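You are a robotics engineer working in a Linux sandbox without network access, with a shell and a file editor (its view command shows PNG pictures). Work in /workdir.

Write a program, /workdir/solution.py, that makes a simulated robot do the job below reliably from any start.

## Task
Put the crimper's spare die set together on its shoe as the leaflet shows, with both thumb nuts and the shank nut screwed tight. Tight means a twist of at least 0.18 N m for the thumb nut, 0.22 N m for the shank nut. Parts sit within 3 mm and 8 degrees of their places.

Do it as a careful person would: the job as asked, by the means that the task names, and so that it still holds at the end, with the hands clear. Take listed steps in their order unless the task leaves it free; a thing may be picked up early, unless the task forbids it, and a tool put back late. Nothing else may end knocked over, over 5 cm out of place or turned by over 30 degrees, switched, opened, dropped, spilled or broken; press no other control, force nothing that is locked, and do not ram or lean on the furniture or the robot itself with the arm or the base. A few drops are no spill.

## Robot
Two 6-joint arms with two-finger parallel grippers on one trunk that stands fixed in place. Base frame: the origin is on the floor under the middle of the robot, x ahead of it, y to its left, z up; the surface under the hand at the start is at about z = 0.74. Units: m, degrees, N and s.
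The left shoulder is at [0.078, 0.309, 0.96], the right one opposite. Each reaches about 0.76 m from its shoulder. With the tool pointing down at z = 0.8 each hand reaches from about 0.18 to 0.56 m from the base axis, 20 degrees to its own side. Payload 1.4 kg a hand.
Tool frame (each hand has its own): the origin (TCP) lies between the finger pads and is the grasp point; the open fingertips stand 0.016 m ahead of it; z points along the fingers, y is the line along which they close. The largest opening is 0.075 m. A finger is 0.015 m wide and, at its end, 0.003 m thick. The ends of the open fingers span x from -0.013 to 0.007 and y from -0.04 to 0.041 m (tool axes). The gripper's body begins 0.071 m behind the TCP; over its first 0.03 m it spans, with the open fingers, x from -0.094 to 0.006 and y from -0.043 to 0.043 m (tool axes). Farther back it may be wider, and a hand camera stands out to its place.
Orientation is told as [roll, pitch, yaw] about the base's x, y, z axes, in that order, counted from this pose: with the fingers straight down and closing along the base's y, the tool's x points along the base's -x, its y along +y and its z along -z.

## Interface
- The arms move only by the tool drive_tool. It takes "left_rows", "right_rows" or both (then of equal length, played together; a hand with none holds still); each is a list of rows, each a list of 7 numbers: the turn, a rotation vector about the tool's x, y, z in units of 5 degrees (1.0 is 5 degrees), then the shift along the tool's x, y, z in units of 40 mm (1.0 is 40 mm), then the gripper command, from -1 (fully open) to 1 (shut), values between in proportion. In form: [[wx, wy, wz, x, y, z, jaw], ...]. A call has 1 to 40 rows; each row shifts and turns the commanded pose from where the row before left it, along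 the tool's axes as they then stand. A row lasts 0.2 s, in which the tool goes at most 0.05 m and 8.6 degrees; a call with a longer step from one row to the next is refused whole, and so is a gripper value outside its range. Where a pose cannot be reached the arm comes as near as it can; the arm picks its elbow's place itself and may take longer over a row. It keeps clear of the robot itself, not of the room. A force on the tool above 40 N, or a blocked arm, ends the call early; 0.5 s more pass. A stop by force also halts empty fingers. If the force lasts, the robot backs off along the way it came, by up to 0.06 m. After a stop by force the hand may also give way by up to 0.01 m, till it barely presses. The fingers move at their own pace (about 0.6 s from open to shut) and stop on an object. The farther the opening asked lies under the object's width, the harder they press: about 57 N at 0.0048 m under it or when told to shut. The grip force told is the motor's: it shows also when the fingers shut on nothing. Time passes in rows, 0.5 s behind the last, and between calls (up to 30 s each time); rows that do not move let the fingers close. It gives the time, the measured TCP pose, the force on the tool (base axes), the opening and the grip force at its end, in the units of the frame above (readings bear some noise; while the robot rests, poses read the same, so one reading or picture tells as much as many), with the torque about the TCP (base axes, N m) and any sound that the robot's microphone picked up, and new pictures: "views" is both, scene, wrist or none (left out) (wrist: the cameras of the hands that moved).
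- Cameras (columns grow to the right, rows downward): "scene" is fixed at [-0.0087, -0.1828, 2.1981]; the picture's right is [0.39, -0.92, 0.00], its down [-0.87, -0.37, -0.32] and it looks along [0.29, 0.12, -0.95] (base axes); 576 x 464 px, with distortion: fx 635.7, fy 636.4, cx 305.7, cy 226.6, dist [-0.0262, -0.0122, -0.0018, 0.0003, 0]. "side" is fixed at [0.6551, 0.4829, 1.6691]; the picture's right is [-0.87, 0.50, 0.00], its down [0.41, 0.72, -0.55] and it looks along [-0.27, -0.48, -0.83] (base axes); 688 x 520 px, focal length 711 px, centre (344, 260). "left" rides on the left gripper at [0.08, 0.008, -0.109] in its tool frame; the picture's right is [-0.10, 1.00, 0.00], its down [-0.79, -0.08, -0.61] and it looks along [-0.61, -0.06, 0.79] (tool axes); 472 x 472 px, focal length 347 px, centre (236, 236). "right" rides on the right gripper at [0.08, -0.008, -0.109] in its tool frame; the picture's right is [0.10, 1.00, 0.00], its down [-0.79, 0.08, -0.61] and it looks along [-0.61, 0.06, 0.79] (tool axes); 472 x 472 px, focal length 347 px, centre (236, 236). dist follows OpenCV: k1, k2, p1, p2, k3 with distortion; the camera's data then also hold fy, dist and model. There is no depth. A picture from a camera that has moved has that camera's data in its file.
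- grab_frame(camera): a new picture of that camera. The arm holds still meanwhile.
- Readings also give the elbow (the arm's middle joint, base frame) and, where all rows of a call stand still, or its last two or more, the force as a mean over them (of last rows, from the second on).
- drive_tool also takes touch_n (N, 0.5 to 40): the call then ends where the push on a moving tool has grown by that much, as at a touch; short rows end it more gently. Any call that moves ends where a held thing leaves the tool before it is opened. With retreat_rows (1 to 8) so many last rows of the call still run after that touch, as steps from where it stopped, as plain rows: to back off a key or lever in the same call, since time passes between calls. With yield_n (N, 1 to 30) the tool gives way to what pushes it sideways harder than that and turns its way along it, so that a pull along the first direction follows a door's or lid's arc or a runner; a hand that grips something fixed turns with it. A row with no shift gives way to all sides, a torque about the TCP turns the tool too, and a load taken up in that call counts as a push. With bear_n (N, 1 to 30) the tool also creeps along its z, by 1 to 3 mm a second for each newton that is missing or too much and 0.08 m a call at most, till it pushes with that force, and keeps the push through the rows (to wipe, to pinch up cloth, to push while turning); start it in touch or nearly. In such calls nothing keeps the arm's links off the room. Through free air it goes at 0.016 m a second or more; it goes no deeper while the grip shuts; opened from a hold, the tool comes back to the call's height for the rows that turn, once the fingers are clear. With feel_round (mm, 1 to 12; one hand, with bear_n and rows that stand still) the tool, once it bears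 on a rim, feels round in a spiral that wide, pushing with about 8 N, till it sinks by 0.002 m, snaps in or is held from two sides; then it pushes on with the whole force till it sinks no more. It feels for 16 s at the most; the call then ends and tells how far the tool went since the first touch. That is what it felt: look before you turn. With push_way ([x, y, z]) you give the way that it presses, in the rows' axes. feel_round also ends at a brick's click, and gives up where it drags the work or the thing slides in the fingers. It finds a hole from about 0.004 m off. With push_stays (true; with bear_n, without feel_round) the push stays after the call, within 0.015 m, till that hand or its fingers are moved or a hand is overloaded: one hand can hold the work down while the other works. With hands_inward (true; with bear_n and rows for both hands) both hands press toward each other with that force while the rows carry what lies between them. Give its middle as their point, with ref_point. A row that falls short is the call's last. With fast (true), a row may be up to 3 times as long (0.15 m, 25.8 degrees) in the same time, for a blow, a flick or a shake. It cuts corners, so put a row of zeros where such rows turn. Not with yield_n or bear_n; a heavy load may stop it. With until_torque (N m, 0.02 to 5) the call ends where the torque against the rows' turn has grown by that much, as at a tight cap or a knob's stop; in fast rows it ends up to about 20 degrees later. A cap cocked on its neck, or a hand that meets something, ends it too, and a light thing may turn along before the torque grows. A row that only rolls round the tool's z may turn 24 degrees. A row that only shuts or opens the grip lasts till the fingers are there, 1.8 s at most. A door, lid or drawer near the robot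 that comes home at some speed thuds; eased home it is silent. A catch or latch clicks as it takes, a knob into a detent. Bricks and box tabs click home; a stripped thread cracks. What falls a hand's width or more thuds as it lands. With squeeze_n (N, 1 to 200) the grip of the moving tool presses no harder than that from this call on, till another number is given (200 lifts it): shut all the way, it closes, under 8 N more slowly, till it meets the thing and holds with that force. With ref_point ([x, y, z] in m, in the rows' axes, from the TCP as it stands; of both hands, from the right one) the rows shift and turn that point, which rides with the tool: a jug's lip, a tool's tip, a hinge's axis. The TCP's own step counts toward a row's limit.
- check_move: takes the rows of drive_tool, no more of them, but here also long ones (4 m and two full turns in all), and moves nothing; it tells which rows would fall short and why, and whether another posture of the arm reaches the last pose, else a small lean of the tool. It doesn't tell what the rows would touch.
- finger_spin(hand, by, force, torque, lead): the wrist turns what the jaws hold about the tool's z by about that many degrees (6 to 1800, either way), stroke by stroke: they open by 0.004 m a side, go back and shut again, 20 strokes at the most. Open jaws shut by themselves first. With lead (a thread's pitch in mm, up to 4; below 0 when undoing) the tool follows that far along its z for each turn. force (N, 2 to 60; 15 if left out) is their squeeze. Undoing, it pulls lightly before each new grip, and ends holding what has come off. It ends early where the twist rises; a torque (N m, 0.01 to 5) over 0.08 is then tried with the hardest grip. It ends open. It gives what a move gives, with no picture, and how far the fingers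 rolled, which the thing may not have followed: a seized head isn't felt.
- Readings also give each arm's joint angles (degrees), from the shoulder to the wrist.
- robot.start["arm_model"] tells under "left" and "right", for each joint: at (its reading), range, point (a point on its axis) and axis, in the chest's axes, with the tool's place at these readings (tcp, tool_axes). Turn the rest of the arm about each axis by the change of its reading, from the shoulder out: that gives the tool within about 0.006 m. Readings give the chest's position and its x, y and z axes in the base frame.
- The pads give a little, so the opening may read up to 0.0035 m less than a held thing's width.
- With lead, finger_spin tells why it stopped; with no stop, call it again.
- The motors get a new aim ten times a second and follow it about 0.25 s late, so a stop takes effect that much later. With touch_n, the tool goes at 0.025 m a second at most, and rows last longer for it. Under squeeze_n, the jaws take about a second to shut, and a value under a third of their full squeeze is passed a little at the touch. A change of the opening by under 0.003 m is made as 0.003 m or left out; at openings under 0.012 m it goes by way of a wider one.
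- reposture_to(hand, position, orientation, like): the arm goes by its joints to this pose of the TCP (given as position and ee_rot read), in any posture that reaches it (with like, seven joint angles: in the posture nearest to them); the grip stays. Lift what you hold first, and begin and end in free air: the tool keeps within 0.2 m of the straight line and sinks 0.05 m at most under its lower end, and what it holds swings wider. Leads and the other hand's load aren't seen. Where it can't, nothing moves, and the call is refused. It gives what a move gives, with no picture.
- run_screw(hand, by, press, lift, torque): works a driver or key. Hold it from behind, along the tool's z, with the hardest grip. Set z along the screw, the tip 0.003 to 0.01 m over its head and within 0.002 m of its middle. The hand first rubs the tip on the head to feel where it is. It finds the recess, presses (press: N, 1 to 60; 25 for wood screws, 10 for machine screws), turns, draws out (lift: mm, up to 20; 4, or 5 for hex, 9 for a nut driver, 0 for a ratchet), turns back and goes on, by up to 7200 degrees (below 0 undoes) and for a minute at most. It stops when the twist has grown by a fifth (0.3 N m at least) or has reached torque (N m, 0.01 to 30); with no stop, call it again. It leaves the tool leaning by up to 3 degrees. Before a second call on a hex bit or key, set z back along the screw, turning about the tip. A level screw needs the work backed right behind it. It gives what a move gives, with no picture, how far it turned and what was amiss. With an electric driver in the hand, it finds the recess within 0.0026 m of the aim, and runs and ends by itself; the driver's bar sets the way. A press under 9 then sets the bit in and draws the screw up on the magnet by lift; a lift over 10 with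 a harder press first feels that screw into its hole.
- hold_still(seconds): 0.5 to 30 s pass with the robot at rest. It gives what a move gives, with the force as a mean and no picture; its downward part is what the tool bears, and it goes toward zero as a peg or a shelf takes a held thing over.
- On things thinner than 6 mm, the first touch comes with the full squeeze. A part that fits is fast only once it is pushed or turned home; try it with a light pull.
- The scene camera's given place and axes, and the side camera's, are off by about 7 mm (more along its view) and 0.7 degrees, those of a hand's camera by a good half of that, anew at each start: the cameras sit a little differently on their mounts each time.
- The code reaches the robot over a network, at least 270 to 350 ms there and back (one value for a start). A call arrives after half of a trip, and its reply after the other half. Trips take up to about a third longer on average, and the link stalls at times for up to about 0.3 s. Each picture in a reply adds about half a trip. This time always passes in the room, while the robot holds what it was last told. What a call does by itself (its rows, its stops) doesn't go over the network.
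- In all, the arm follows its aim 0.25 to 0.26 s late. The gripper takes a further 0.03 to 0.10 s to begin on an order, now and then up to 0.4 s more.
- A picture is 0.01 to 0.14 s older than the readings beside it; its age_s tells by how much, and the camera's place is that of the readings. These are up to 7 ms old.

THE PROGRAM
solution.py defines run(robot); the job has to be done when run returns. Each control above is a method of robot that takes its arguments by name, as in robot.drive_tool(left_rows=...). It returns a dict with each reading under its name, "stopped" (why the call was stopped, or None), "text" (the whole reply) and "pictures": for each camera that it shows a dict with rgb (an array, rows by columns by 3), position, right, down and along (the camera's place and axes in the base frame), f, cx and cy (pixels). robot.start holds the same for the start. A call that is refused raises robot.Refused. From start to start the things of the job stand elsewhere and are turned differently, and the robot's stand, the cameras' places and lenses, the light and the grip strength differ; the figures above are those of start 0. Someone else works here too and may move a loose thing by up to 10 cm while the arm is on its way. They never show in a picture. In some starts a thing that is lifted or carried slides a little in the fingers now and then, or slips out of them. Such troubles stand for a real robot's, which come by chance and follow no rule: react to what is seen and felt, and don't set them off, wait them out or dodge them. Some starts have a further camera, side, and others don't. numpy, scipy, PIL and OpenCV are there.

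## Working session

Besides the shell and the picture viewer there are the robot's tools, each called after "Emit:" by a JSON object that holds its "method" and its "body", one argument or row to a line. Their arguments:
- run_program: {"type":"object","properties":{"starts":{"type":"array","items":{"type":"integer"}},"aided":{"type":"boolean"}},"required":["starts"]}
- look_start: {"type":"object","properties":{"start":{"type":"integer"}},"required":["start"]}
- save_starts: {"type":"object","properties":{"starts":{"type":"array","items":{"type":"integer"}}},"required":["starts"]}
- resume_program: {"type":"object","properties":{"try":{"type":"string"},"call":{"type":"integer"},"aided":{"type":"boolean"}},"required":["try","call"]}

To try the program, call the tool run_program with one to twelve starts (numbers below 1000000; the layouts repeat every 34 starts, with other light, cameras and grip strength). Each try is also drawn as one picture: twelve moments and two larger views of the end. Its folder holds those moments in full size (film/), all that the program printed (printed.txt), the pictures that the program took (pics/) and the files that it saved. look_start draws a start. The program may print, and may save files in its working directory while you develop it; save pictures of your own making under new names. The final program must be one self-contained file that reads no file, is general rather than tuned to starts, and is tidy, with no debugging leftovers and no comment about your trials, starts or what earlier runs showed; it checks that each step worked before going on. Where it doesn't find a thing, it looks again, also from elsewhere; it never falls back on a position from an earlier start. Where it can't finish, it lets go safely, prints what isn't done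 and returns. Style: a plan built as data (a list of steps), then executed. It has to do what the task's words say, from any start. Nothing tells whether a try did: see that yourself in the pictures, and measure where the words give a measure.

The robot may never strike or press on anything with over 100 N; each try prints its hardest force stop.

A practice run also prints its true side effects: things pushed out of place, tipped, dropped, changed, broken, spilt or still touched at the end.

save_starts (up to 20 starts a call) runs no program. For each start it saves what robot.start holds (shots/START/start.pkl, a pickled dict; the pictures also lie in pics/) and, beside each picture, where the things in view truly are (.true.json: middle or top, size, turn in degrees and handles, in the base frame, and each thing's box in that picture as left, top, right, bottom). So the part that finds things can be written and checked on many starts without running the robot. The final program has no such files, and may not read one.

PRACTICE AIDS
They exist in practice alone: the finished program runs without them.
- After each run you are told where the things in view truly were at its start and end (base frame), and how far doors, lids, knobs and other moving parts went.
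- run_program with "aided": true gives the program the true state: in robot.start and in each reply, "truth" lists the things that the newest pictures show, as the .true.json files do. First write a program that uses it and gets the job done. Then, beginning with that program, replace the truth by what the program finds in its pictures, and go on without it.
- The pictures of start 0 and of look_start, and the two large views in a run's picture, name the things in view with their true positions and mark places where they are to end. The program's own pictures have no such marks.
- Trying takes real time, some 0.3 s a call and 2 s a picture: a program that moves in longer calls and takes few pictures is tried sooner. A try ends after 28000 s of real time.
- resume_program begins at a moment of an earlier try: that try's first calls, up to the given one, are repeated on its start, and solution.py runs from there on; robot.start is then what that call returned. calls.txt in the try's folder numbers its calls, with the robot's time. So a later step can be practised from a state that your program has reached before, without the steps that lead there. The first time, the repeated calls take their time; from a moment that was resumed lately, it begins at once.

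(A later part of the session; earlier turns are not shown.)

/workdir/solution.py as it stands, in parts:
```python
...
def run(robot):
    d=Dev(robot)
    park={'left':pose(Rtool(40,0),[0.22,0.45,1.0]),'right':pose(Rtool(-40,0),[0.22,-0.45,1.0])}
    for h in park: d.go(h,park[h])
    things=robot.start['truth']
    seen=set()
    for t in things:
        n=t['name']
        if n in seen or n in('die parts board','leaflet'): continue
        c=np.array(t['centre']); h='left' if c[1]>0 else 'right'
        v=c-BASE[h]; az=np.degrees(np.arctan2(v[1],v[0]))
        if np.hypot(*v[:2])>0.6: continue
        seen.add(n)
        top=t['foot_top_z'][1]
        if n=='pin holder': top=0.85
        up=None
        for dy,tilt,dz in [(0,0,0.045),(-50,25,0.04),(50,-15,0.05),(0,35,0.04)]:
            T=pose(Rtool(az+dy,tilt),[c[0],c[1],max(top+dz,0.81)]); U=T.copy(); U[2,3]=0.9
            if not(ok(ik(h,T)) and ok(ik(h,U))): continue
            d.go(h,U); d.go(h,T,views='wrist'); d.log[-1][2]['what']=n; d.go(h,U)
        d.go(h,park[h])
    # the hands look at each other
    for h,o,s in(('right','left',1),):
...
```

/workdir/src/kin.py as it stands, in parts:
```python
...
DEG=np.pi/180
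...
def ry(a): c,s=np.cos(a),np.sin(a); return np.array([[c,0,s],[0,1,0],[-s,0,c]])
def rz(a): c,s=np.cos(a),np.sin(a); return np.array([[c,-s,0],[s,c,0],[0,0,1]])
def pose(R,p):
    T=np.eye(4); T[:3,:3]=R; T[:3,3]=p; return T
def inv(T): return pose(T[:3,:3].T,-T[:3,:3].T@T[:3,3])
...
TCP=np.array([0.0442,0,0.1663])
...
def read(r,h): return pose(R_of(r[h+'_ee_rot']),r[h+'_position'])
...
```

View /workdir/tmp/a.png

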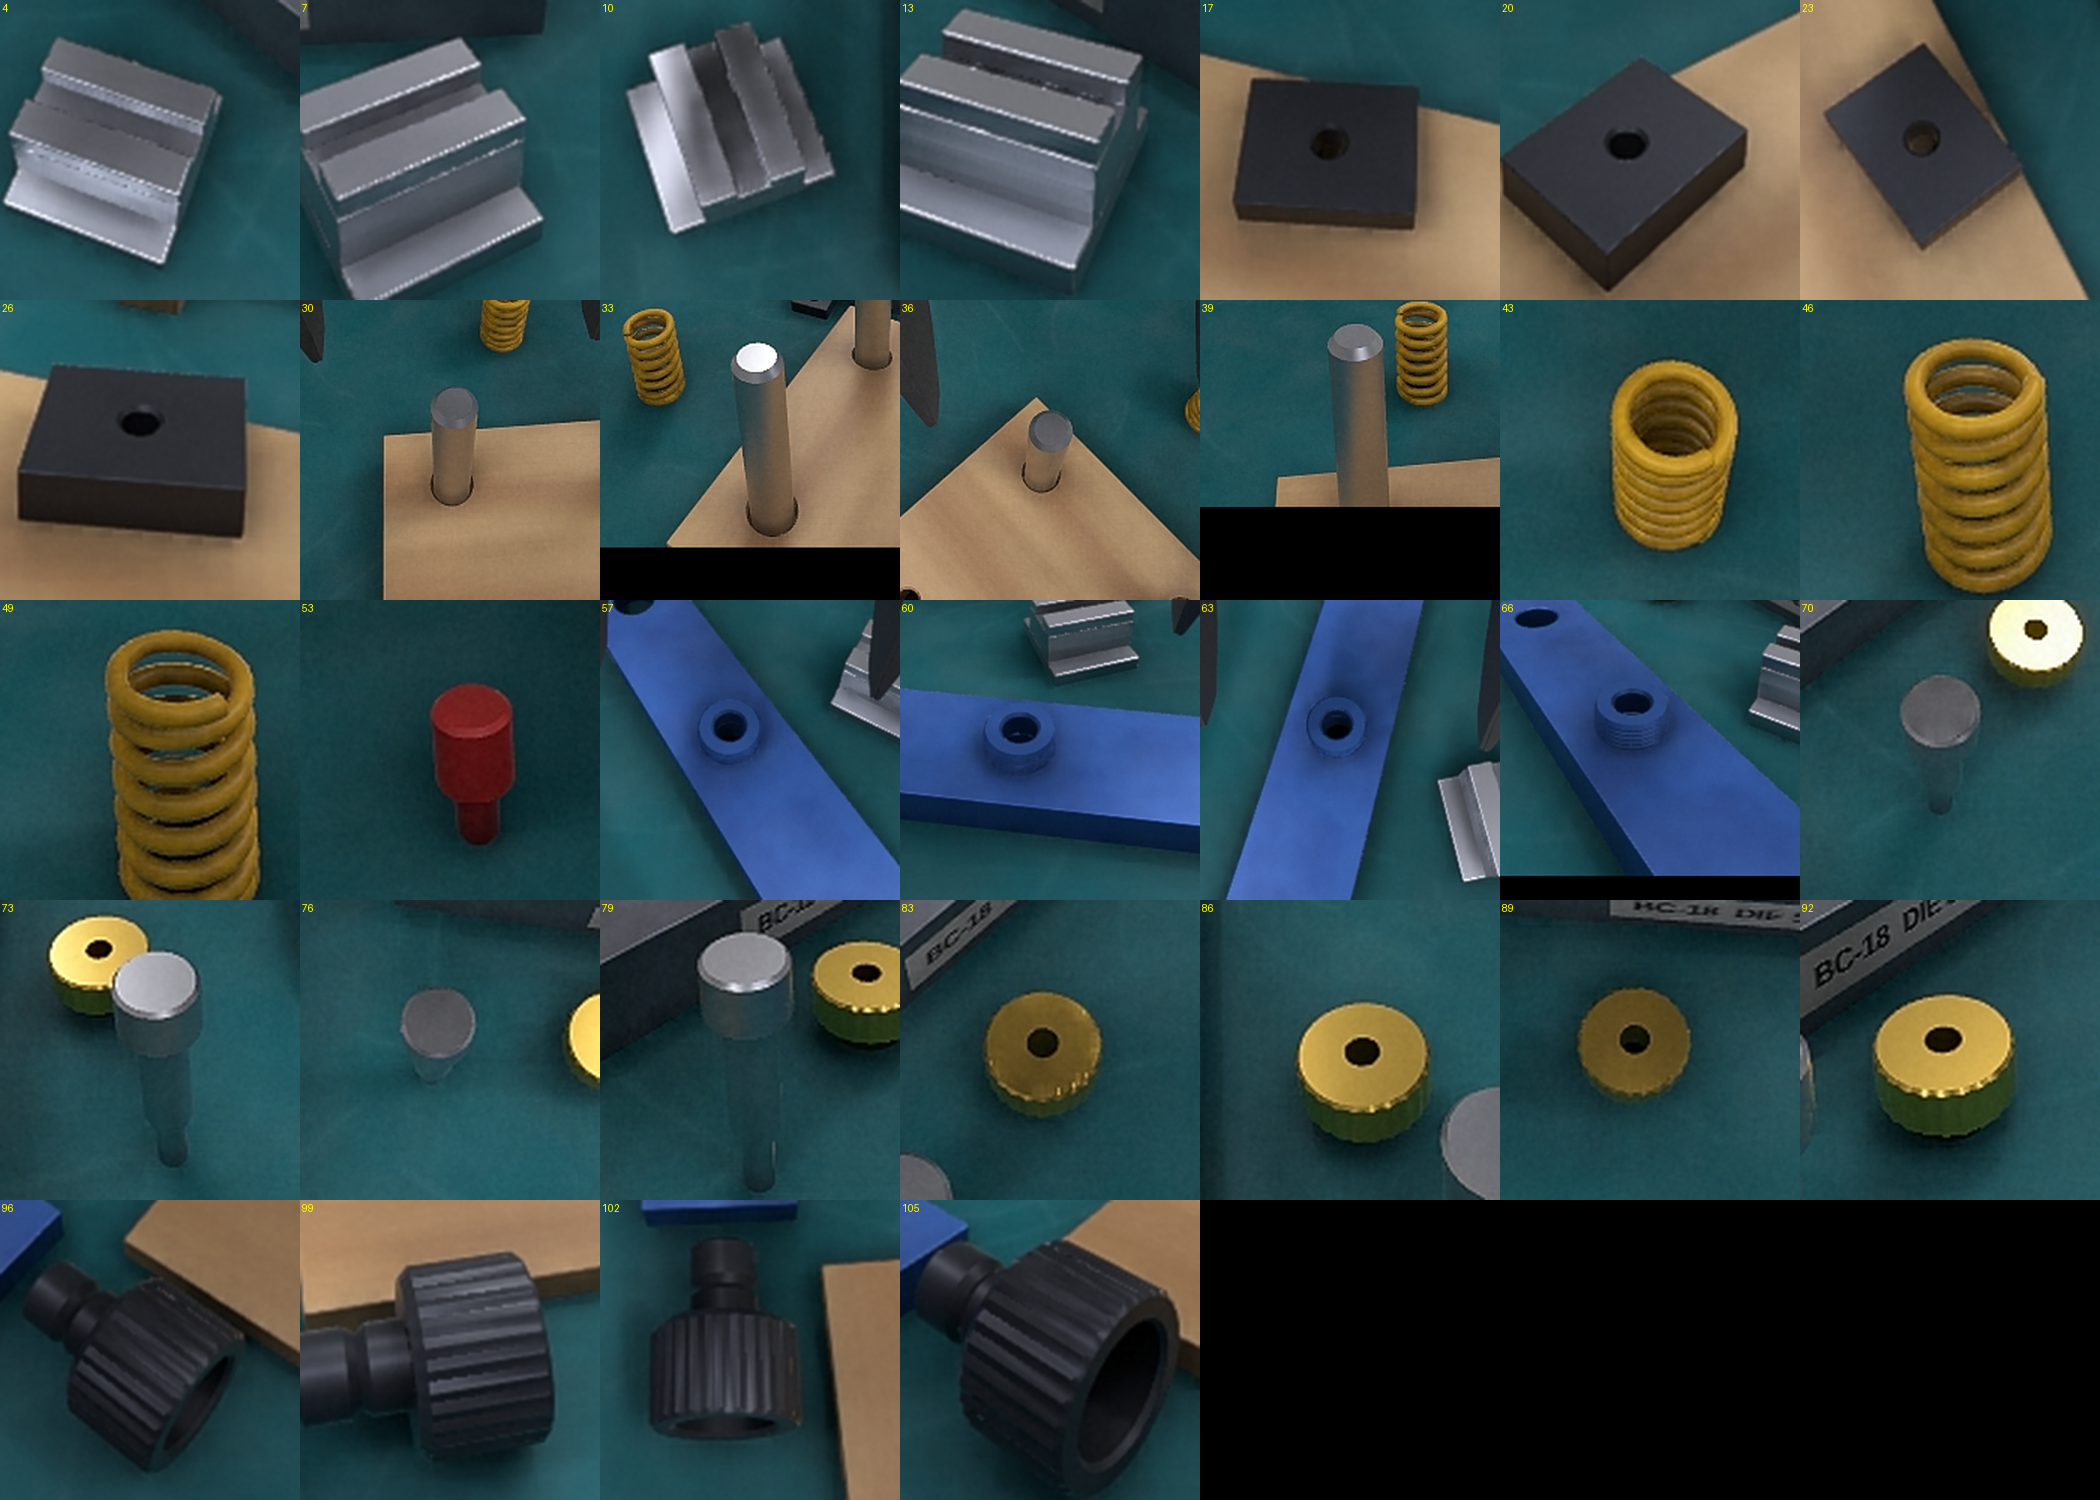

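View /workdir/tmp/b.png

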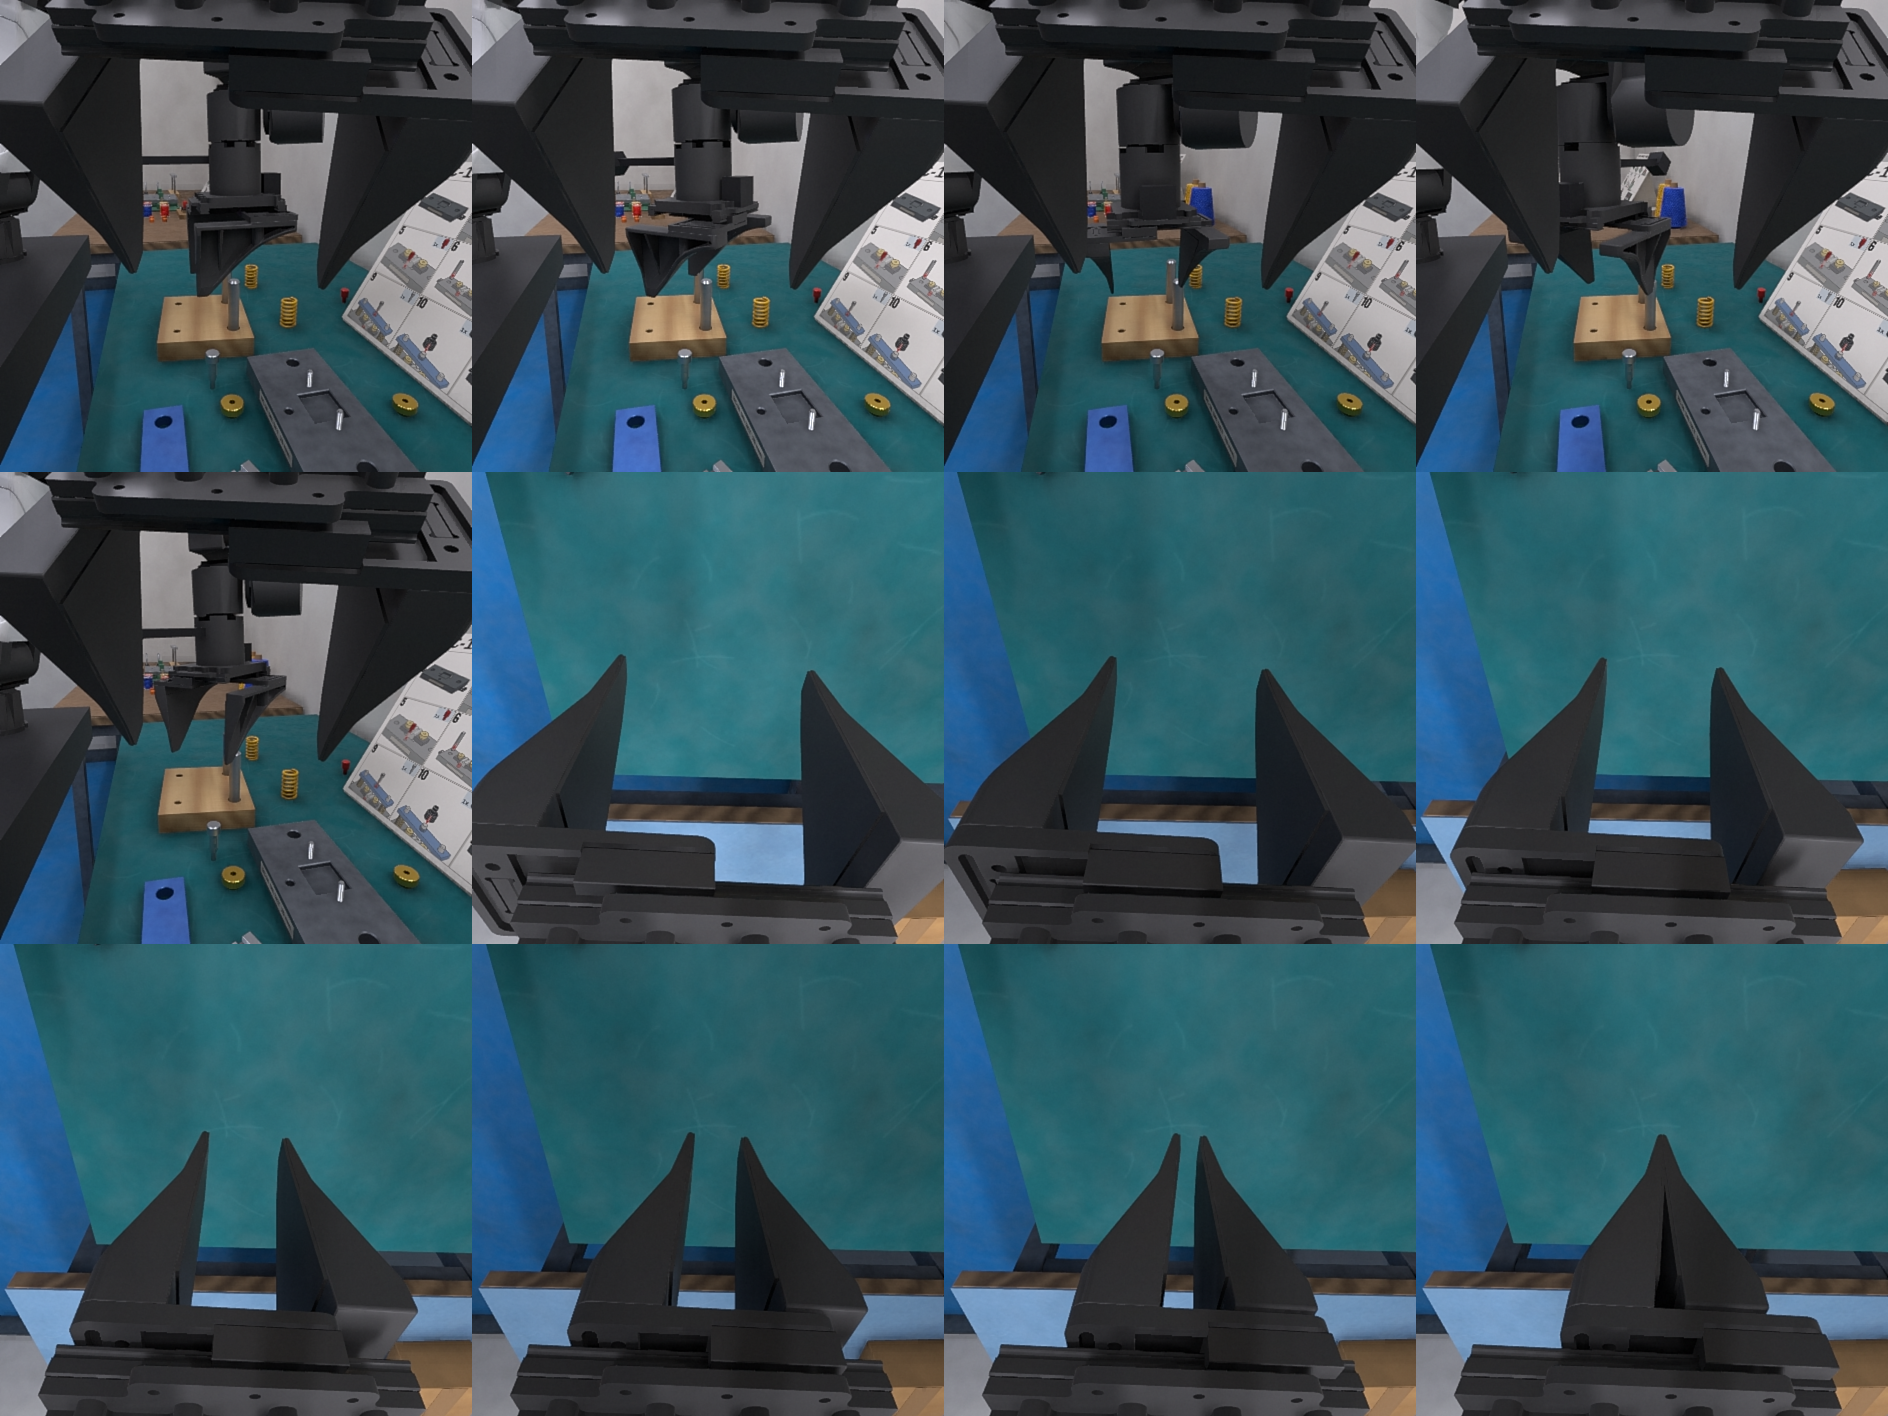

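```bash
cd /workdir; python3 - <<'E'
import sys; sys.path.insert(0,'/workdir/src')
from kin import *
import pickle,cv2
L=pickle.load(open('/workdir/runs/006_start29/log.pkl','rb'))
H=[r for h,q,r in L if r.get('what')=='hand']
out=[]
for r,ax in((H[0],0),(H[2],1)):
    P=r['pictures']['right']; T=read(r['other'],'left')
    # resample the picture onto a plane of the tool frame, 0.25 mm/px
    a=np.arange(-0.12,0.12,0.00025); z=np.arange(-0.22,0.04,0.00025)
    A,Z=np.meshgrid(a,z)
    X=np.stack([A,np.full_like(A,-0.0375),Z],-1) if ax==0 else np.stack([0*A,A,Z],-1)
    W=X@T[:3,:3].T+T[:3,3]-P['position']
    d=W@P['along']; u=P['cx']+P['f']*(W@P['right'])/d; v=P['cy']+P['f']*(W@P['down'])/d
    im=cv2.remap(P['rgb'],u.astype('f4'),v.astype('f4'),cv2.INTER_CUBIC)
    im=(255*(im/255.)**0.55).astype('u1')
    for k in range(0,960,80): cv2.line(im,(k,0),(k,1039),(255,255,0) if k==480 else (0,160,0),1)
    for k in range(0,1040,80): cv2.line(im,(0,k),(959,k),(255,255,0) if k==880 else (0,160,0),1)
    out.append(im)
cv2.imwrite('tmp/a.png',np.hstack(out)[...,::-1])
E
```

```text
(no output)
```

View /workdir/tmp/a.png

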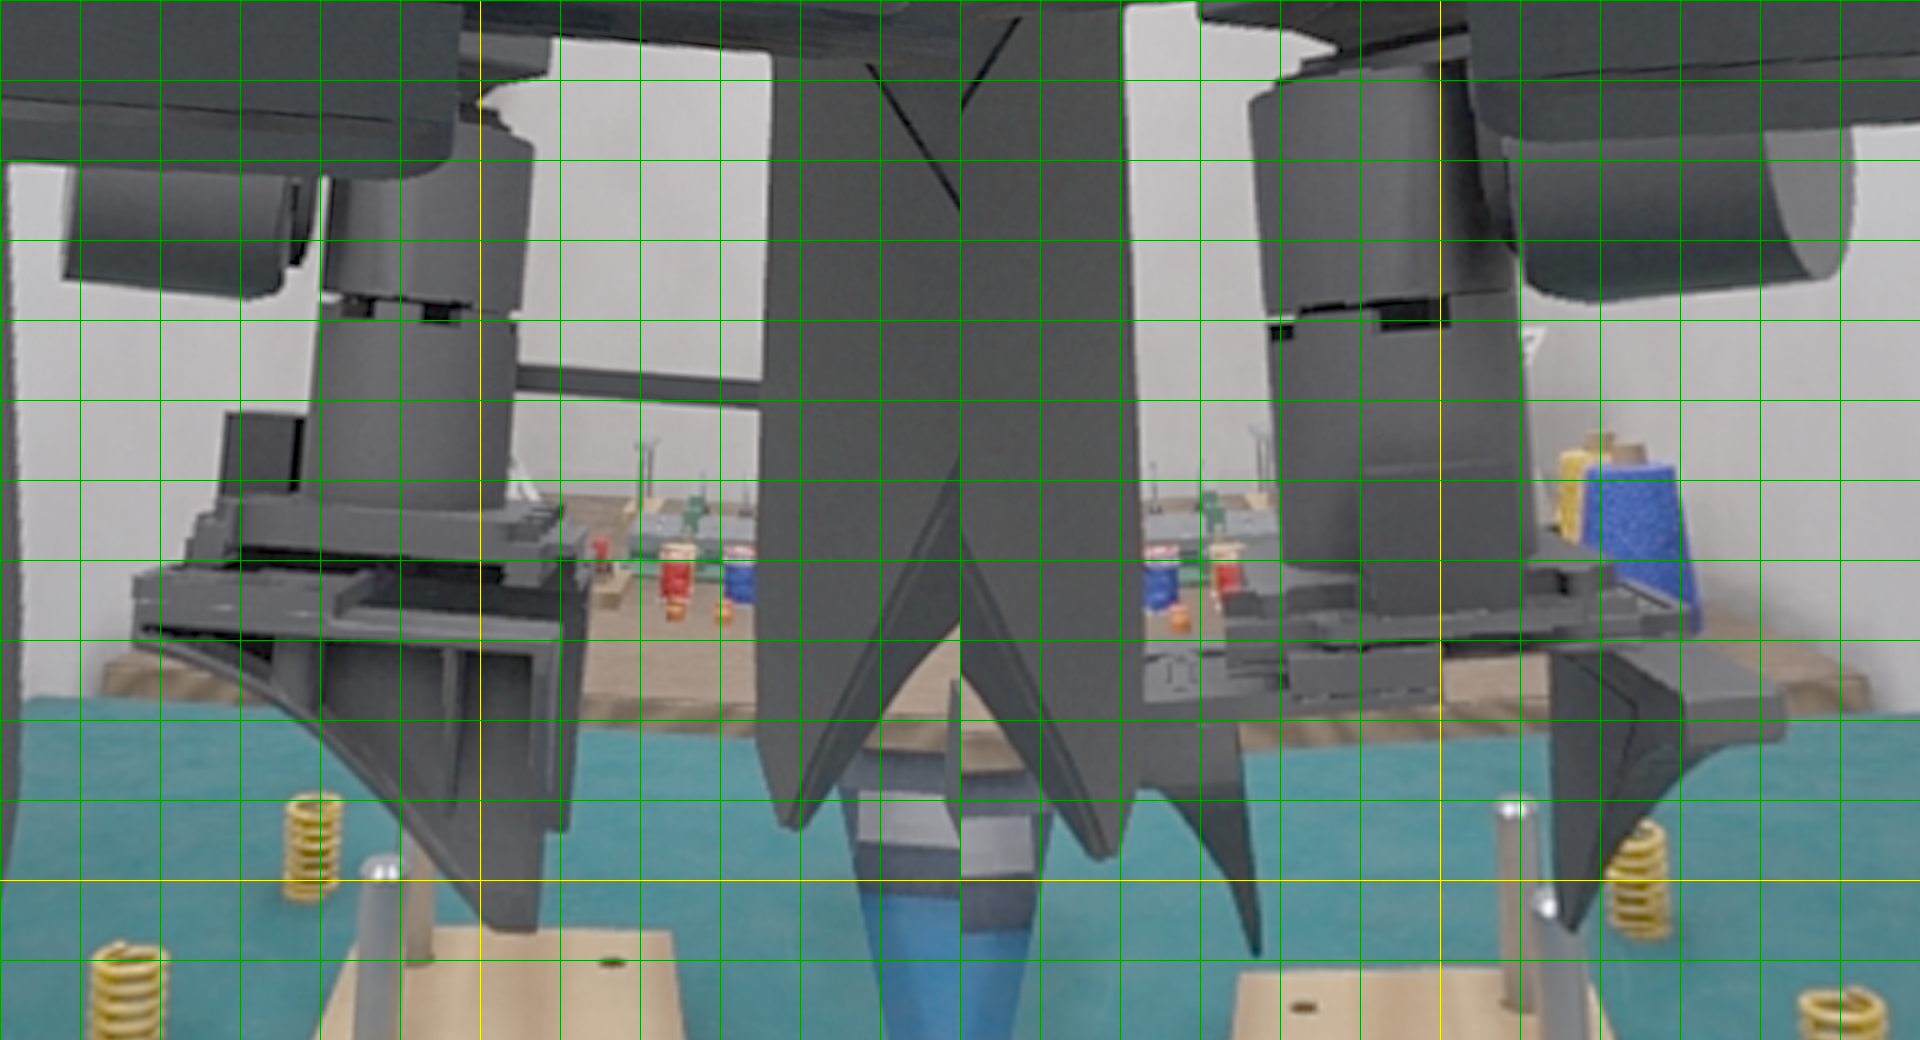

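```bash
cd /workdir
cat > src/vis.py <<'E'
import cv2
import numpy as np
from scipy.spatial.transform import Rotation as Rot
from kin import *
MM=0.001
def apply(T,X): return X@T[:3,:3].T+T[:3,3]
def rotvec(w): return cv2.Rodrigues(np.asarray(w,float))[0]
def skew(v): return np.array([[0,-v[2],v[1]],[v[2],0,-v[0]],[-v[1],v[0],0]])
def nudge(T,d): return pose(rotvec(d[3:])@T[:3,:3],T[:3,3]+d[:3])
def gap(A,B): return np.r_[A[:3,3]-B[:3,3],Rot.from_matrix(A[:3,:3]@B[:3,:3].T).as_rotvec()]

class Shape:
    def __init__(s,step=1.5):
        s.step=step; s.P=np.zeros((0,3)); s.D=np.zeros((0,3)); s.boxes=[]; s.drums=[]; s.flanks=[]; s.tag=np.zeros(0,int); s.count=0
    def _add(s,P,D):
        s.P=np.vstack([s.P,P*MM]); s.D=np.vstack([s.D,D]); s.tag=np.r_[s.tag,np.full(len(P),s.count)]; s.count+=1
    def line(s,a,b,n=None):
        a,b=np.array(a,float),np.array(b,float); L=np.linalg.norm(b-a)
        n=n or max(1,int(round(round(L)/s.step))); n=s.fixed.pop(0) if getattr(s,'fixed',None) else n
        s.ns=getattr(s,'ns',[])+[n]
        s._add(a+np.outer((np.arange(n)+.5)/n,b-a),np.tile((b-a)/L,(n,1))); return s
    def loop(s,pts):
        for a,b in zip(pts,pts[1:]+pts[:1]): s.line(a,b)
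        return s
    def ring(s,r,z,x=0,y=0):
        n=max(14,int(2*np.pi*r/min(s.step,2))); n=s.fixed.pop(0) if getattr(s,'fixed',None) else n
        s.ns=getattr(s,'ns',[])+[n]
        a=(np.arange(n)+.5)*2*np.pi/n
        s._add(np.c_[x+r*np.cos(a),y+r*np.sin(a),np.full(n,z)],np.c_[-np.sin(a),np.cos(a),0*a]); return s
    def solid(s,lo,hi): s.boxes.append((np.array(lo)*MM,np.array(hi)*MM)); return s
    def box(s,lo,hi):
        c=[(lo[0],lo[1]),(hi[0],lo[1]),(hi[0],hi[1]),(lo[0],hi[1])]
        for z in(lo[2],hi[2]): s.loop([(x,y,z) for x,y in c])
        for x,y in c: s.line((x,y,lo[2]),(x,y,hi[2]))
        return s.solid(lo,hi)
    def drum(s,r,z0,z1,x=0,y=0,rims=(1,1)):
        for z,on in zip((z0,z1),rims):
            if on: s.ring(r,z,x,y)
        n=max(2,int((z1-z0)/min(s.step,2))); n=s.fixed.pop(0) if getattr(s,'fixed',None) else n
        s.ns=getattr(s,'ns',[])+[n]
        s.drums.append(np.array([x,y,r,z0,z1])*MM); s.flanks.append((len(s.drums)-1,n,s.count)); s.count+=1; return s
    def outline(s,eye):
        P,D,G=[s.P],[s.D],[s.tag]
        for k,n,tag in s.flanks:
            x,y,r,z0,z1=s.drums[k]
            a=np.arctan2(eye[1]-y,eye[0]-x); b=np.arccos(min(1,r/np.hypot(eye[0]-x,eye[1]-y)))
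            z=z0+(z1-z0)*(np.arange(n)+.5)/n
            for c in(a-b,a+b):
                P.append(np.c_[np.full(n,x+r*np.cos(c)),np.full(n,y+r*np.sin(c)),z]); D.append(np.tile([0,0,1.],(n,1))); G.append(np.full(n,tag))
        return np.vstack(P),np.vstack(D),np.concatenate(G)
    def hides(s,eye,P,grow=-0.1*MM):
        d=P-eye; d=np.where(np.abs(d)<1e-9,1e-9,d); out=np.zeros(len(P),bool)
        for lo,hi in s.boxes:
            a,b=(lo-grow-eye)/d,(hi+grow-eye)/d
            t0,t1=np.minimum(a,b).max(1),np.maximum(a,b).min(1)
            out|=(t0<t1)&(t0<1)&(t1>0)
        for x,y,r,z0,z1 in s.drums:
            o=eye[:2]-(x,y); A=(d[:,:2]**2).sum(1); B=d[:,:2]@o
            disc=B*B-A*(o@o-(r+grow)**2); root=np.sqrt(np.maximum(disc,0))
            a,b=(z0-grow-eye[2])/d[:,2],(z1+grow-eye[2])/d[:,2]
            t0=np.maximum((-B-root)/A,np.minimum(a,b)); t1=np.minimum((-B+root)/A,np.maximum(a,b))
            out|=(disc>0)&(t0<t1)&(t0<1)&(t1>0)
        return out

class View:
    def __init__(s,pic,T=None):
        s.rgb=pic['rgb']; s.img=cv2.GaussianBlur(s.rgb.astype('f4'),(0,0),0.6)
        s.f=np.array([pic['f'],pic.get('fy',pic['f'])]); s.c=np.array([pic['cx'],pic['cy']])-0.5
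        s.dist=pic.get('dist')
        u,_,vt=np.linalg.svd(np.c_[pic['right'],pic['down'],pic['along']])
        s.T=pose(u@vt,pic['position']) if T is None else T
        s.free=np.ones(s.rgb.shape[:2],bool)
    def project(s,X):
        C=(X-s.T[:3,3])@s.T[:3,:3]; n=C[...,:2]/np.maximum(C[...,2:],1e-3)
        if s.dist is not None:
            k1,k2,p1,p2,k3=s.dist; x,y=n[...,0],n[...,1]; r=x*x+y*y; g=1+r*(k1+r*(k2+r*k3))
            n=np.stack([x*g+2*p1*x*y+p2*(r+2*x*x),y*g+p1*(r+2*y*y)+2*p2*x*y],-1)
        return n*s.f+s.c
    def sees(s,uv):
        h,w=s.free.shape; u,v=np.round(uv).astype(int).T
        return (u>2)&(u<w-3)&(v>2)&(v<h-3)&s.free[np.clip(v,0,h-1),np.clip(u,0,w-1)]
    def visible(s,shape,T,others=()):
        eye=apply(inv(T),s.T[:3,3]); P,D,G=shape.outline(eye)
        keep=~shape.hides(eye,P); X=apply(T,P); D=D@T[:3,:3].T
        for o,To in others:
            Ti=inv(To); keep&=~o.hides(apply(Ti,s.T[:3,3]),apply(Ti,X),0.5*MM)
        uv=s.project(X); t=s.project(X+D*1e-4)-uv
        depth=(X-s.T[:3,3])@s.T[:3,2]
        size=np.linalg.norm(t,axis=1)+1e-12; t=t/size[:,None]
        keep&=s.sees(uv)&(depth>0.02)&(size*depth/s.f[0]>0.25e-4)
        return np.flatnonzero(keep),X[keep],uv[keep],np.c_[-t[:,1],t[:,0]][keep],G[keep]
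    def edges(s,uv,n,reach,sigma):
        """offset along n to the best edge and its strength"""
        k=np.arange(-reach-1,reach+1.01,0.5); t=np.c_[n[:,1],-n[:,0]]
        prof=0
        for j in(-1.2,0,1.2):
            m=(uv[:,None]+k[None,:,None]*n[:,None]+j*t[:,None]).astype('f4')
            prof=prof+cv2.remap(s.img,m,None,cv2.INTER_CUBIC,borderMode=cv2.BORDER_REPLICATE)/3
        g=np.linalg.norm(prof[:,2:]-prof[:,:-2],axis=2); k=k[1:-1]
        mid=g[:,1:-1]; peak=(mid>=g[:,:-2])&(mid>g[:,2:])
        val=peak*mid/(mid+12)*np.exp(-0.5*(k[1:-1]/sigma)**2)
        i=val.argmax(1); r=np.arange(len(i)); a,b,c=g[r,i],g[r,i+1],g[r,i+2]
        off=k[i+1]+0.25*(a-c)/np.minimum(a-2*b+c,-1e-6)
        return np.clip(off,-reach,reach),b*(val[r,i]>0)
    def jac(s,X,n,origin):
        C=(X-s.T[:3,3])@s.T[:3,:3]
        g=np.c_[n*s.f,-(n*s.f*C[:,:2]).sum(1)/C[:,2]]/C[:,2:]@s.T[:3,:3].T
        return np.c_[g,np.cross(X-origin,g)]
    def fit(s,shape,T0,cov,others=(),start=None,sigmas=(4,3,2,2,1.2,1,1)):
        T=T0 if start is None else start; info=np.linalg.inv(cov); H=info; score=0; cnt=0
        for sg in sigmas:
            _,X,uv,n,_=s.visible(shape,T,others); cnt=len(X)
            if cnt<8: return T,cov,0,cnt
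            off,g=s.edges(uv,n,int(2*sg+1),sg); J=s.jac(X,n,T[:3,3]); w0=g*g/(g*g+36)
            d=np.zeros(6); e=gap(T0,T)
            for _ in range(4):
                res=off-J@d; w=w0/(1+(res/(0.5*sg))**2)**2/0.8**2
                H=J.T@(J*w[:,None])+info; d=np.linalg.solve(H,J.T@(w*off)+info@e)
            T=nudge(T,d); score=np.mean(w0*np.exp(-0.5*(res/0.7)**2))
        return T,np.linalg.inv(H),score,cnt
    def maps(s):
        if not hasattr(s,'_m'):
            gx=cv2.Sobel(s.img,-1,1,0)/8; gy=cv2.Sobel(s.img,-1,0,1)/8
            xx,xy,yy=(gx*gx).sum(2),(gx*gy).sum(2),(gy*gy).sum(2); tot=xx+yy+1e-6; out=[]
            mag=np.sqrt(tot); mag=mag/(mag+6)*s.free
            for a in np.arange(8)*np.pi/8:
                c,si=np.cos(a),np.sin(a); r=(c*c*xx+2*c*si*xy+si*si*yy)/tot
                out.append(cv2.GaussianBlur((mag*(r**4-0.25)).astype('f4'),(0,0),1.0))
            s._m=out
        return s._m
    def slide(s,shape,T,reach,others=()):
        _,X,uv,n,_=s.visible(shape,T,others)
        if len(X)<8: return T,0
        M=s.maps(); b=np.round(np.arctan2(n[:,1],n[:,0])*8/np.pi).astype(int)%8
        pad=[cv2.copyMakeBorder(m,reach,reach,reach,reach,cv2.BORDER_CONSTANT) for m in M]
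        acc=np.zeros((2*reach+1,)*2,'f4')
        for (u,v),k in zip(np.round(uv).astype(int),b): acc+=pad[k][v:v+2*reach+1,u:u+2*reach+1]
        v,u=np.unravel_index(acc.argmax(),acc.shape)
        c=(X.mean(0)-s.T[:3,3])@s.T[:3,:3]; c2=c+np.r_[np.array([u-reach,v-reach])/s.f*c[2],0]
        ax=np.cross(c,c2)/np.linalg.norm(c)/np.linalg.norm(c2); R=rotvec(s.T[:3,:3]@ax)
        return pose(R@T[:3,:3],s.T[:3,3]+R@(T[:3,3]-s.T[:3,3])),acc.max()/len(X)
def covar(pos,ang):
    return np.diag(np.r_[np.broadcast_to(pos,3)*MM,np.broadcast_to(ang,3)*DEG]**2)
def draw(view,items,zoom=3,box=None,others=()):
    im=cv2.resize(view.rgb,None,fx=zoom,fy=zoom,interpolation=cv2.INTER_CUBIC); im=(255*(im/255.)**0.7).astype('u1')
    U=[]
    for sh,T in items:
        uv=view.visible(sh,T,others)[2]; U.append(uv)
        for p in uv: cv2.circle(im,tuple(np.round(((p+.5)*zoom-.5)*8).astype(int)),7,(255,0,255),-1,cv2.LINE_AA,3)
    if box:
        U=np.vstack(U); c=((U.min(0)+U.max(0))/2*zoom) if len(U) else np.array([236,236])*zoom
        im=cv2.getRectSubPix(im,(box,box),tuple(np.round(c)+.5))
    return im[::-1,::-1]
def sheet(tiles,path,cols):
    h=max(t.shape[0] for t in tiles); w=max(t.shape[1] for t in tiles); W=np.zeros((h*((len(tiles)+cols-1)//cols),w*cols,3),'u1')
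    for i,t in enumerate(tiles): W[i//cols*h:i//cols*h+t.shape[0],i%cols*w:i%cols*w+t.shape[1]]=t
    cv2.imwrite(path,W[...,::-1])
E
cat > src/dims.py <<'E'
from vis import *
def S(step,fixed):
    s=Shape(step); s.fixed=list(fixed) if fixed else None; return s
def block(p,fx=None):
    s=S(1.8,fx); W,L,H,hf,wb,wt,wg,hg,hs=[p[k] for k in 'W L H hf wb wt wg hg hs'.split()]
    half=[(W/2,0),(W/2,hf),(wb/2,hf),(wt/2,H),(wg/2,H),(wg/2,hg)]
    prof=half+[(-x,z) for x,z in half[::-1]]
    for y in(-L/2,L/2): s.loop([(x,y,z) for x,z in prof])
    for x,z in prof: s.line((x,-L/2,z),(x,L/2,z))
    s.solid((-W/2,-L/2,0),(W/2,L/2,hf)).solid((-wt/2,-L/2,0),(wt/2,L/2,hg)).solid((-wt/2,-L/2,0),(-wg/2,L/2,H)).solid((wg/2,-L/2,0),(wt/2,L/2,H))
    return s
def clamp(p,fx=None):
    return S(1.5,fx).box((-p['L']/2,-p['W']/2,0),(p['L']/2,p['W']/2,p['H'])).ring(p['r'],p['H']-p['dz'],p['x'])
def nut(p,fx=None):
    return S(1.5,fx).drum(p['R'],p['z0'],p['H']).ring(p['r'],p['H'])
def pin(p,fx=None):
    return S(1.,fx).drum(p['R'],p['z1'],p['z2'],rims=(1,0)).ring(p['Rt'],p['H']).drum(p['r'],p['z0'],p['z1'],rims=(1,0))
def pillar(p,fx=None):
    return S(1.5,fx).drum(p['R'],p['z0'],p['z1'],rims=(0,1)).ring(p['Rt'],p['H'])
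def spring(p,fx=None):
    return S(1.5,fx).drum(p['R'],p['z0'],p['z1']).ring(p['r'],p['z2'])
def plate(p,fx=None):
    s=S(3,fx).box((-p['L']/2,-p['W']/2,0),(p['L']/2,p['W']/2,p['H']))
    return s.ring(p['r'],p['H'],p['x']).ring(p['r'],p['H'],-p['x']).drum(p['Rb'],p['H'],p['Hb'],rims=(0,1)).ring(p['rb'],p['Hb'])
def punch(p,fx=None):
    return S(1.2,fx).drum(p['R'],p['z2'],p['z3']).ring(p['Rt'],p['H']).drum(p['r1'],p['z1'],p['z2'],rims=(0,0)).drum(p['r0'],p['z0'],p['z1'],rims=(1,0))
def shank(p,fx=None):
    return S(1.5,fx).drum(p['R'],p['z0'],p['z1']).drum(p['r'],p['z1'],p['H'],rims=(0,1)).ring(p['ri'],0)
def shoe(p,fx=None):
    s=S(3,fx).box((-p['L']/2,-p['W']/2,0),(p['L']/2,p['W']/2,p['H'])); H=p['H']
    for k in(-1,1):
        s.ring(p['r'],H,k*p['x'],p['y']).drum(p['rs'],H,H+p['hs'],k*p['xs'],p['y'],rims=(0,1)).ring(p['rb'],p['zb'],k*p['xb'])
    s.ring(p['rp'],H,0,p['yp']); a,b=p['a']/2,p['b']/2
    return s.loop([(-a,p['y']-b,H),(a,p['y']-b,H),(a,p['y']+b,H),(-a,p['y']+b,H)])
def holder(p,fx=None): return S(4,fx).box((-75,-65,0),(75,65,28))
def board(p,fx=None): return S(4,fx).box((-105,-75,0),(105,75,8))
GUESS={'die block':(block,dict(W=40,L=36,H=23,hf=5,wb=24,wt=24,wg=8,hg=18,hs=0),['W','H','hs']),
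'die clamp':(clamp,dict(L=36,W=28,H=10,r=3.6,dz=0,x=0),['L']),
'thumb nut':(nut,dict(R=12.3,z0=4,H=14,r=3.3),['H','R']),
'strip stop pin':(pin,dict(R=7,z1=12,z2=26,Rt=6.3,H=27,r=4,z0=1),['R','H']),
'guide pillar':(pillar,dict(R=8,z0=25,z1=90,Rt=6,H=93),['R','H','z0']),
'die spring':(spring,dict(R=13,z0=2,z1=43,r=9,z2=43),['R','z1']),
'punch plate':(plate,dict(L=192,W=40,H=12,r=9,x=76,Rb=12,Hb=20,rb=6),['L']),
'curling punch':(punch,dict(R=8,z2=35,z3=46,Rt=7.3,H=47,r1=5,z1=12,r0=3.5,z0=1),['R','H']),
'shank nut':(shank,dict(R=17,z0=1,z1=24,r=8,H=43,ri=12),['R']),
'pin holder':(holder,{},[]),'die parts board':(board,{},[])}
def rough_mask(view):
    f=np.ones((472,472),'u1')
    for poly in([(0,290),(125,165),(175,165),(160,472),(0,472)],[(472,290),(345,165),(305,165),(310,472),(472,472)],[(0,345),(472,345),(472,472),(0,472)]): cv2.fillPoly(f,[np.array(poly)],0)
    view.free=f>0
def bundle(make,p,frozen,obs,iters=8,cov=covar(30,8)):
    """obs: [view,T,Tprior]"""
    p=dict(p); keys=[k for k in p if k not in frozen]; fx=make(p).ns
    for it in range(iters):
        sh=make(p,fx); alt=[make({**p,k:p[k]+0.01},fx) for k in keys]; sg=2 if it<iters/2 else 1
        A=np.eye(len(keys))*0.05; b=np.zeros(len(keys)); sc=[]
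        for o in obs:
            v=o[0]; o[1],_,s_,_=v.fit(sh,o[2],cov,start=o[1],sigmas=(sg,sg)); T=o[1]; sc.append(s_)
            i,X,uv,n,_=v.visible(sh,T)
            if len(i)<10: continue
            off,g=v.edges(uv,n,2*sg+1,sg); J=v.jac(X,n,T[:3,3]); eye=apply(inv(T),v.T[:3,3])
            K=np.array([((apply(T,a.outline(eye)[0][i])-X)*J[:,:3]).sum(1)/0.01 for a in alt]).T.reshape(len(i),-1)
            w=g*g/(g*g+36)/(1+(off/(0.7*sg))**2)**2
            Hp=np.linalg.inv(J.T@(J*w[:,None])+np.linalg.inv(cov)); C=K.T@(J*w[:,None])
            A+=K.T@(K*w[:,None])-C@Hp@C.T; b+=K.T@(w*off)-C@Hp@(J.T@(w*off)+np.linalg.inv(cov)@gap(o[2],T))
        d=np.linalg.solve(A,b)
        for k,x in zip(keys,d): p[k]+=float(np.clip(1.3*x,-1,1))
    print({k:round(v,2) for k,v in p.items()},'sd',np.sqrt(np.diag(np.linalg.inv(A))).round(2),'scores',np.round(sc,2))
    return p
E
cat > tmp/d1.py <<'E'
import sys; sys.path.insert(0,'/workdir/src')
from dims import *
import pickle
np.set_printoptions(linewidth=200,suppress=True,precision=2)
Ls=[pickle.load(open(f'/workdir/runs/006_start{s}/log.pkl','rb')) for s in(29,8)]
tiles=[]
for name in ['die block','die clamp','thumb nut','strip stop pin','guide pillar','die spring','curling punch','shank nut','punch plate']:
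    make,p,fro=GUESS[name]; obs=[]; sh=make(p)
    for L in Ls:
      for h,q,r in L:
        if not r.get('what') or r['what'] in('hand','jaw'): continue
        v=None
        for t in r['truth']:
            if t['name']!=name or 'box' not in t: continue
            bx=t['box']
            if min(bx[:2])<3 or bx[2]>468 or bx[3]>330 or (bx[3]>180 and (bx[0]<165 or bx[2]>315)): 
                if r['what']!=name: continue
            v=View(r['pictures'][h]); rough_mask(v)
            if np.linalg.norm(v.T[:3,3]-t['centre'])>0.24: continue
            if t['tilt']>80 and name=='shank nut': Rs=[rz((t['yaw']+a)*DEG)@ry(np.pi/2) for a in range(0,360,15)]
            elif t['tilt']>5: continue
            else: Rs=[rz(t['yaw']*DEG)]
            best=[]
            for R in Rs:
                T0=pose(R,t['centre']-R@[0,0,t['size'][2]/2])
                for dz in(-0.008,0,0.008):
                    T1=T0.copy(); T1[:3,3]+=v.T[:3,2]*dz
                    T,sc=v.slide(sh,T1,45); best.append((sc,T,T0))
            best.sort(key=lambda b:-b[0]); res=[]
            for sc,T,T0 in best[:3]:
                T,_,sc,n=v.fit(sh,T0,covar(30,5),start=T); res.append((sc,T,T0))
            sc,T,T0=max(res,key=lambda b:b[0])
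            if sc>0.25: obs.append([v,T,T0])
    print(name,len(obs)); p=bundle(make,p,fro,obs,14,covar(30,4))
    obs.sort(key=lambda o:np.linalg.norm(o[0].T[:3,3]-o[1][:3,3]))
    tiles+=[draw(o[0],[(make(p),o[1])],3,400) for o in obs[:2]]
sheet(tiles,'tmp/a.png',5)
E
time python3 tmp/d1.py
```

```text
die block 0
{'W': 40, 'L': 36.0, 'H': 23, 'hf': 5.0, 'wb': 24.0, 'wt': 24.0, 'wg': 8.0, 'hg': 18.0, 'hs': 0} sd [4.47 4.47 4.47 4.47 4.47 4.47] scores []
die clamp 0
{'L': 36, 'W': 28.0, 'H': 10.0, 'r': 3.6, 'dz': 0.0, 'x': 0.0} sd [4.47 4.47 4.47 4.47 4.47] scores []
thumb nut 0
{'R': 12.3, 'z0': 4.0, 'H': 14, 'r': 3.3} sd [4.47 4.47] scores []
strip stop pin 0
{'R': 7, 'z1': 12.0, 'z2': 26.0, 'Rt': 6.3, 'H': 27, 'r': 4.0, 'z0': 1.0} sd [4.47 4.47 4.47 4.47 4.47] scores []
guide pillar 0
{'R': 8, 'z0': 25, 'z1': 90.0, 'Rt': 6.0, 'H': 93} sd [4.47 4.47] scores []
die spring 0
{'R': 13, 'z0': 2.0, 'z1': 43, 'r': 9.0, 'z2': 43.0} sd [4.47 4.47 4.47] scores []
curling punch 0
{'R': 8, 'z2': 35.0, 'z3': 46.0, 'Rt': 7.3, 'H': 47, 'r1': 5.0, 'z1': 12.0, 'r0': 3.5, 'z0': 1.0} sd [4.47 4.47 4.47 4.47 4.47 4.47 4.47] scores []
shank nut 0
{'R': 17, 'z0': 1.0, 'z1': 24.0, 'r': 8.0, 'H': 43.0, 'ri': 12.0} sd [4.47 4.47 4.47 4.47 4.47] scores []
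punch plate 0
{'L': 192, 'W': 40.0, 'H': 12.0, 'r': 9.0, 'x': 76.0, 'Rb': 12.0, 'Hb': 20.0, 'rb': 6.0} sd [4.47 4.47 4.47 4.47 4.47 4.47 4.47] scores []Traceback (most recent call last):
  File "/workdir/tmp/d1.py", line 37, in <module>
    sheet(tiles,'tmp/a.png',5)
    ~~~~~^^^^^^^^^^^^^^^^^^^^^
  File "/workdir/src/vis.py", line 155, in sheet
    h=max(t.shape[0] for t in tiles); w=max(t.shape[1] for t in tiles); W=np.zeros((h*((len(tiles)+cols-1)//cols),w*cols,3),'u1')
ValueError: max() iterable argument is empty

real	0m1.276s
user	0m1.112s
sys	0m0.202s
```

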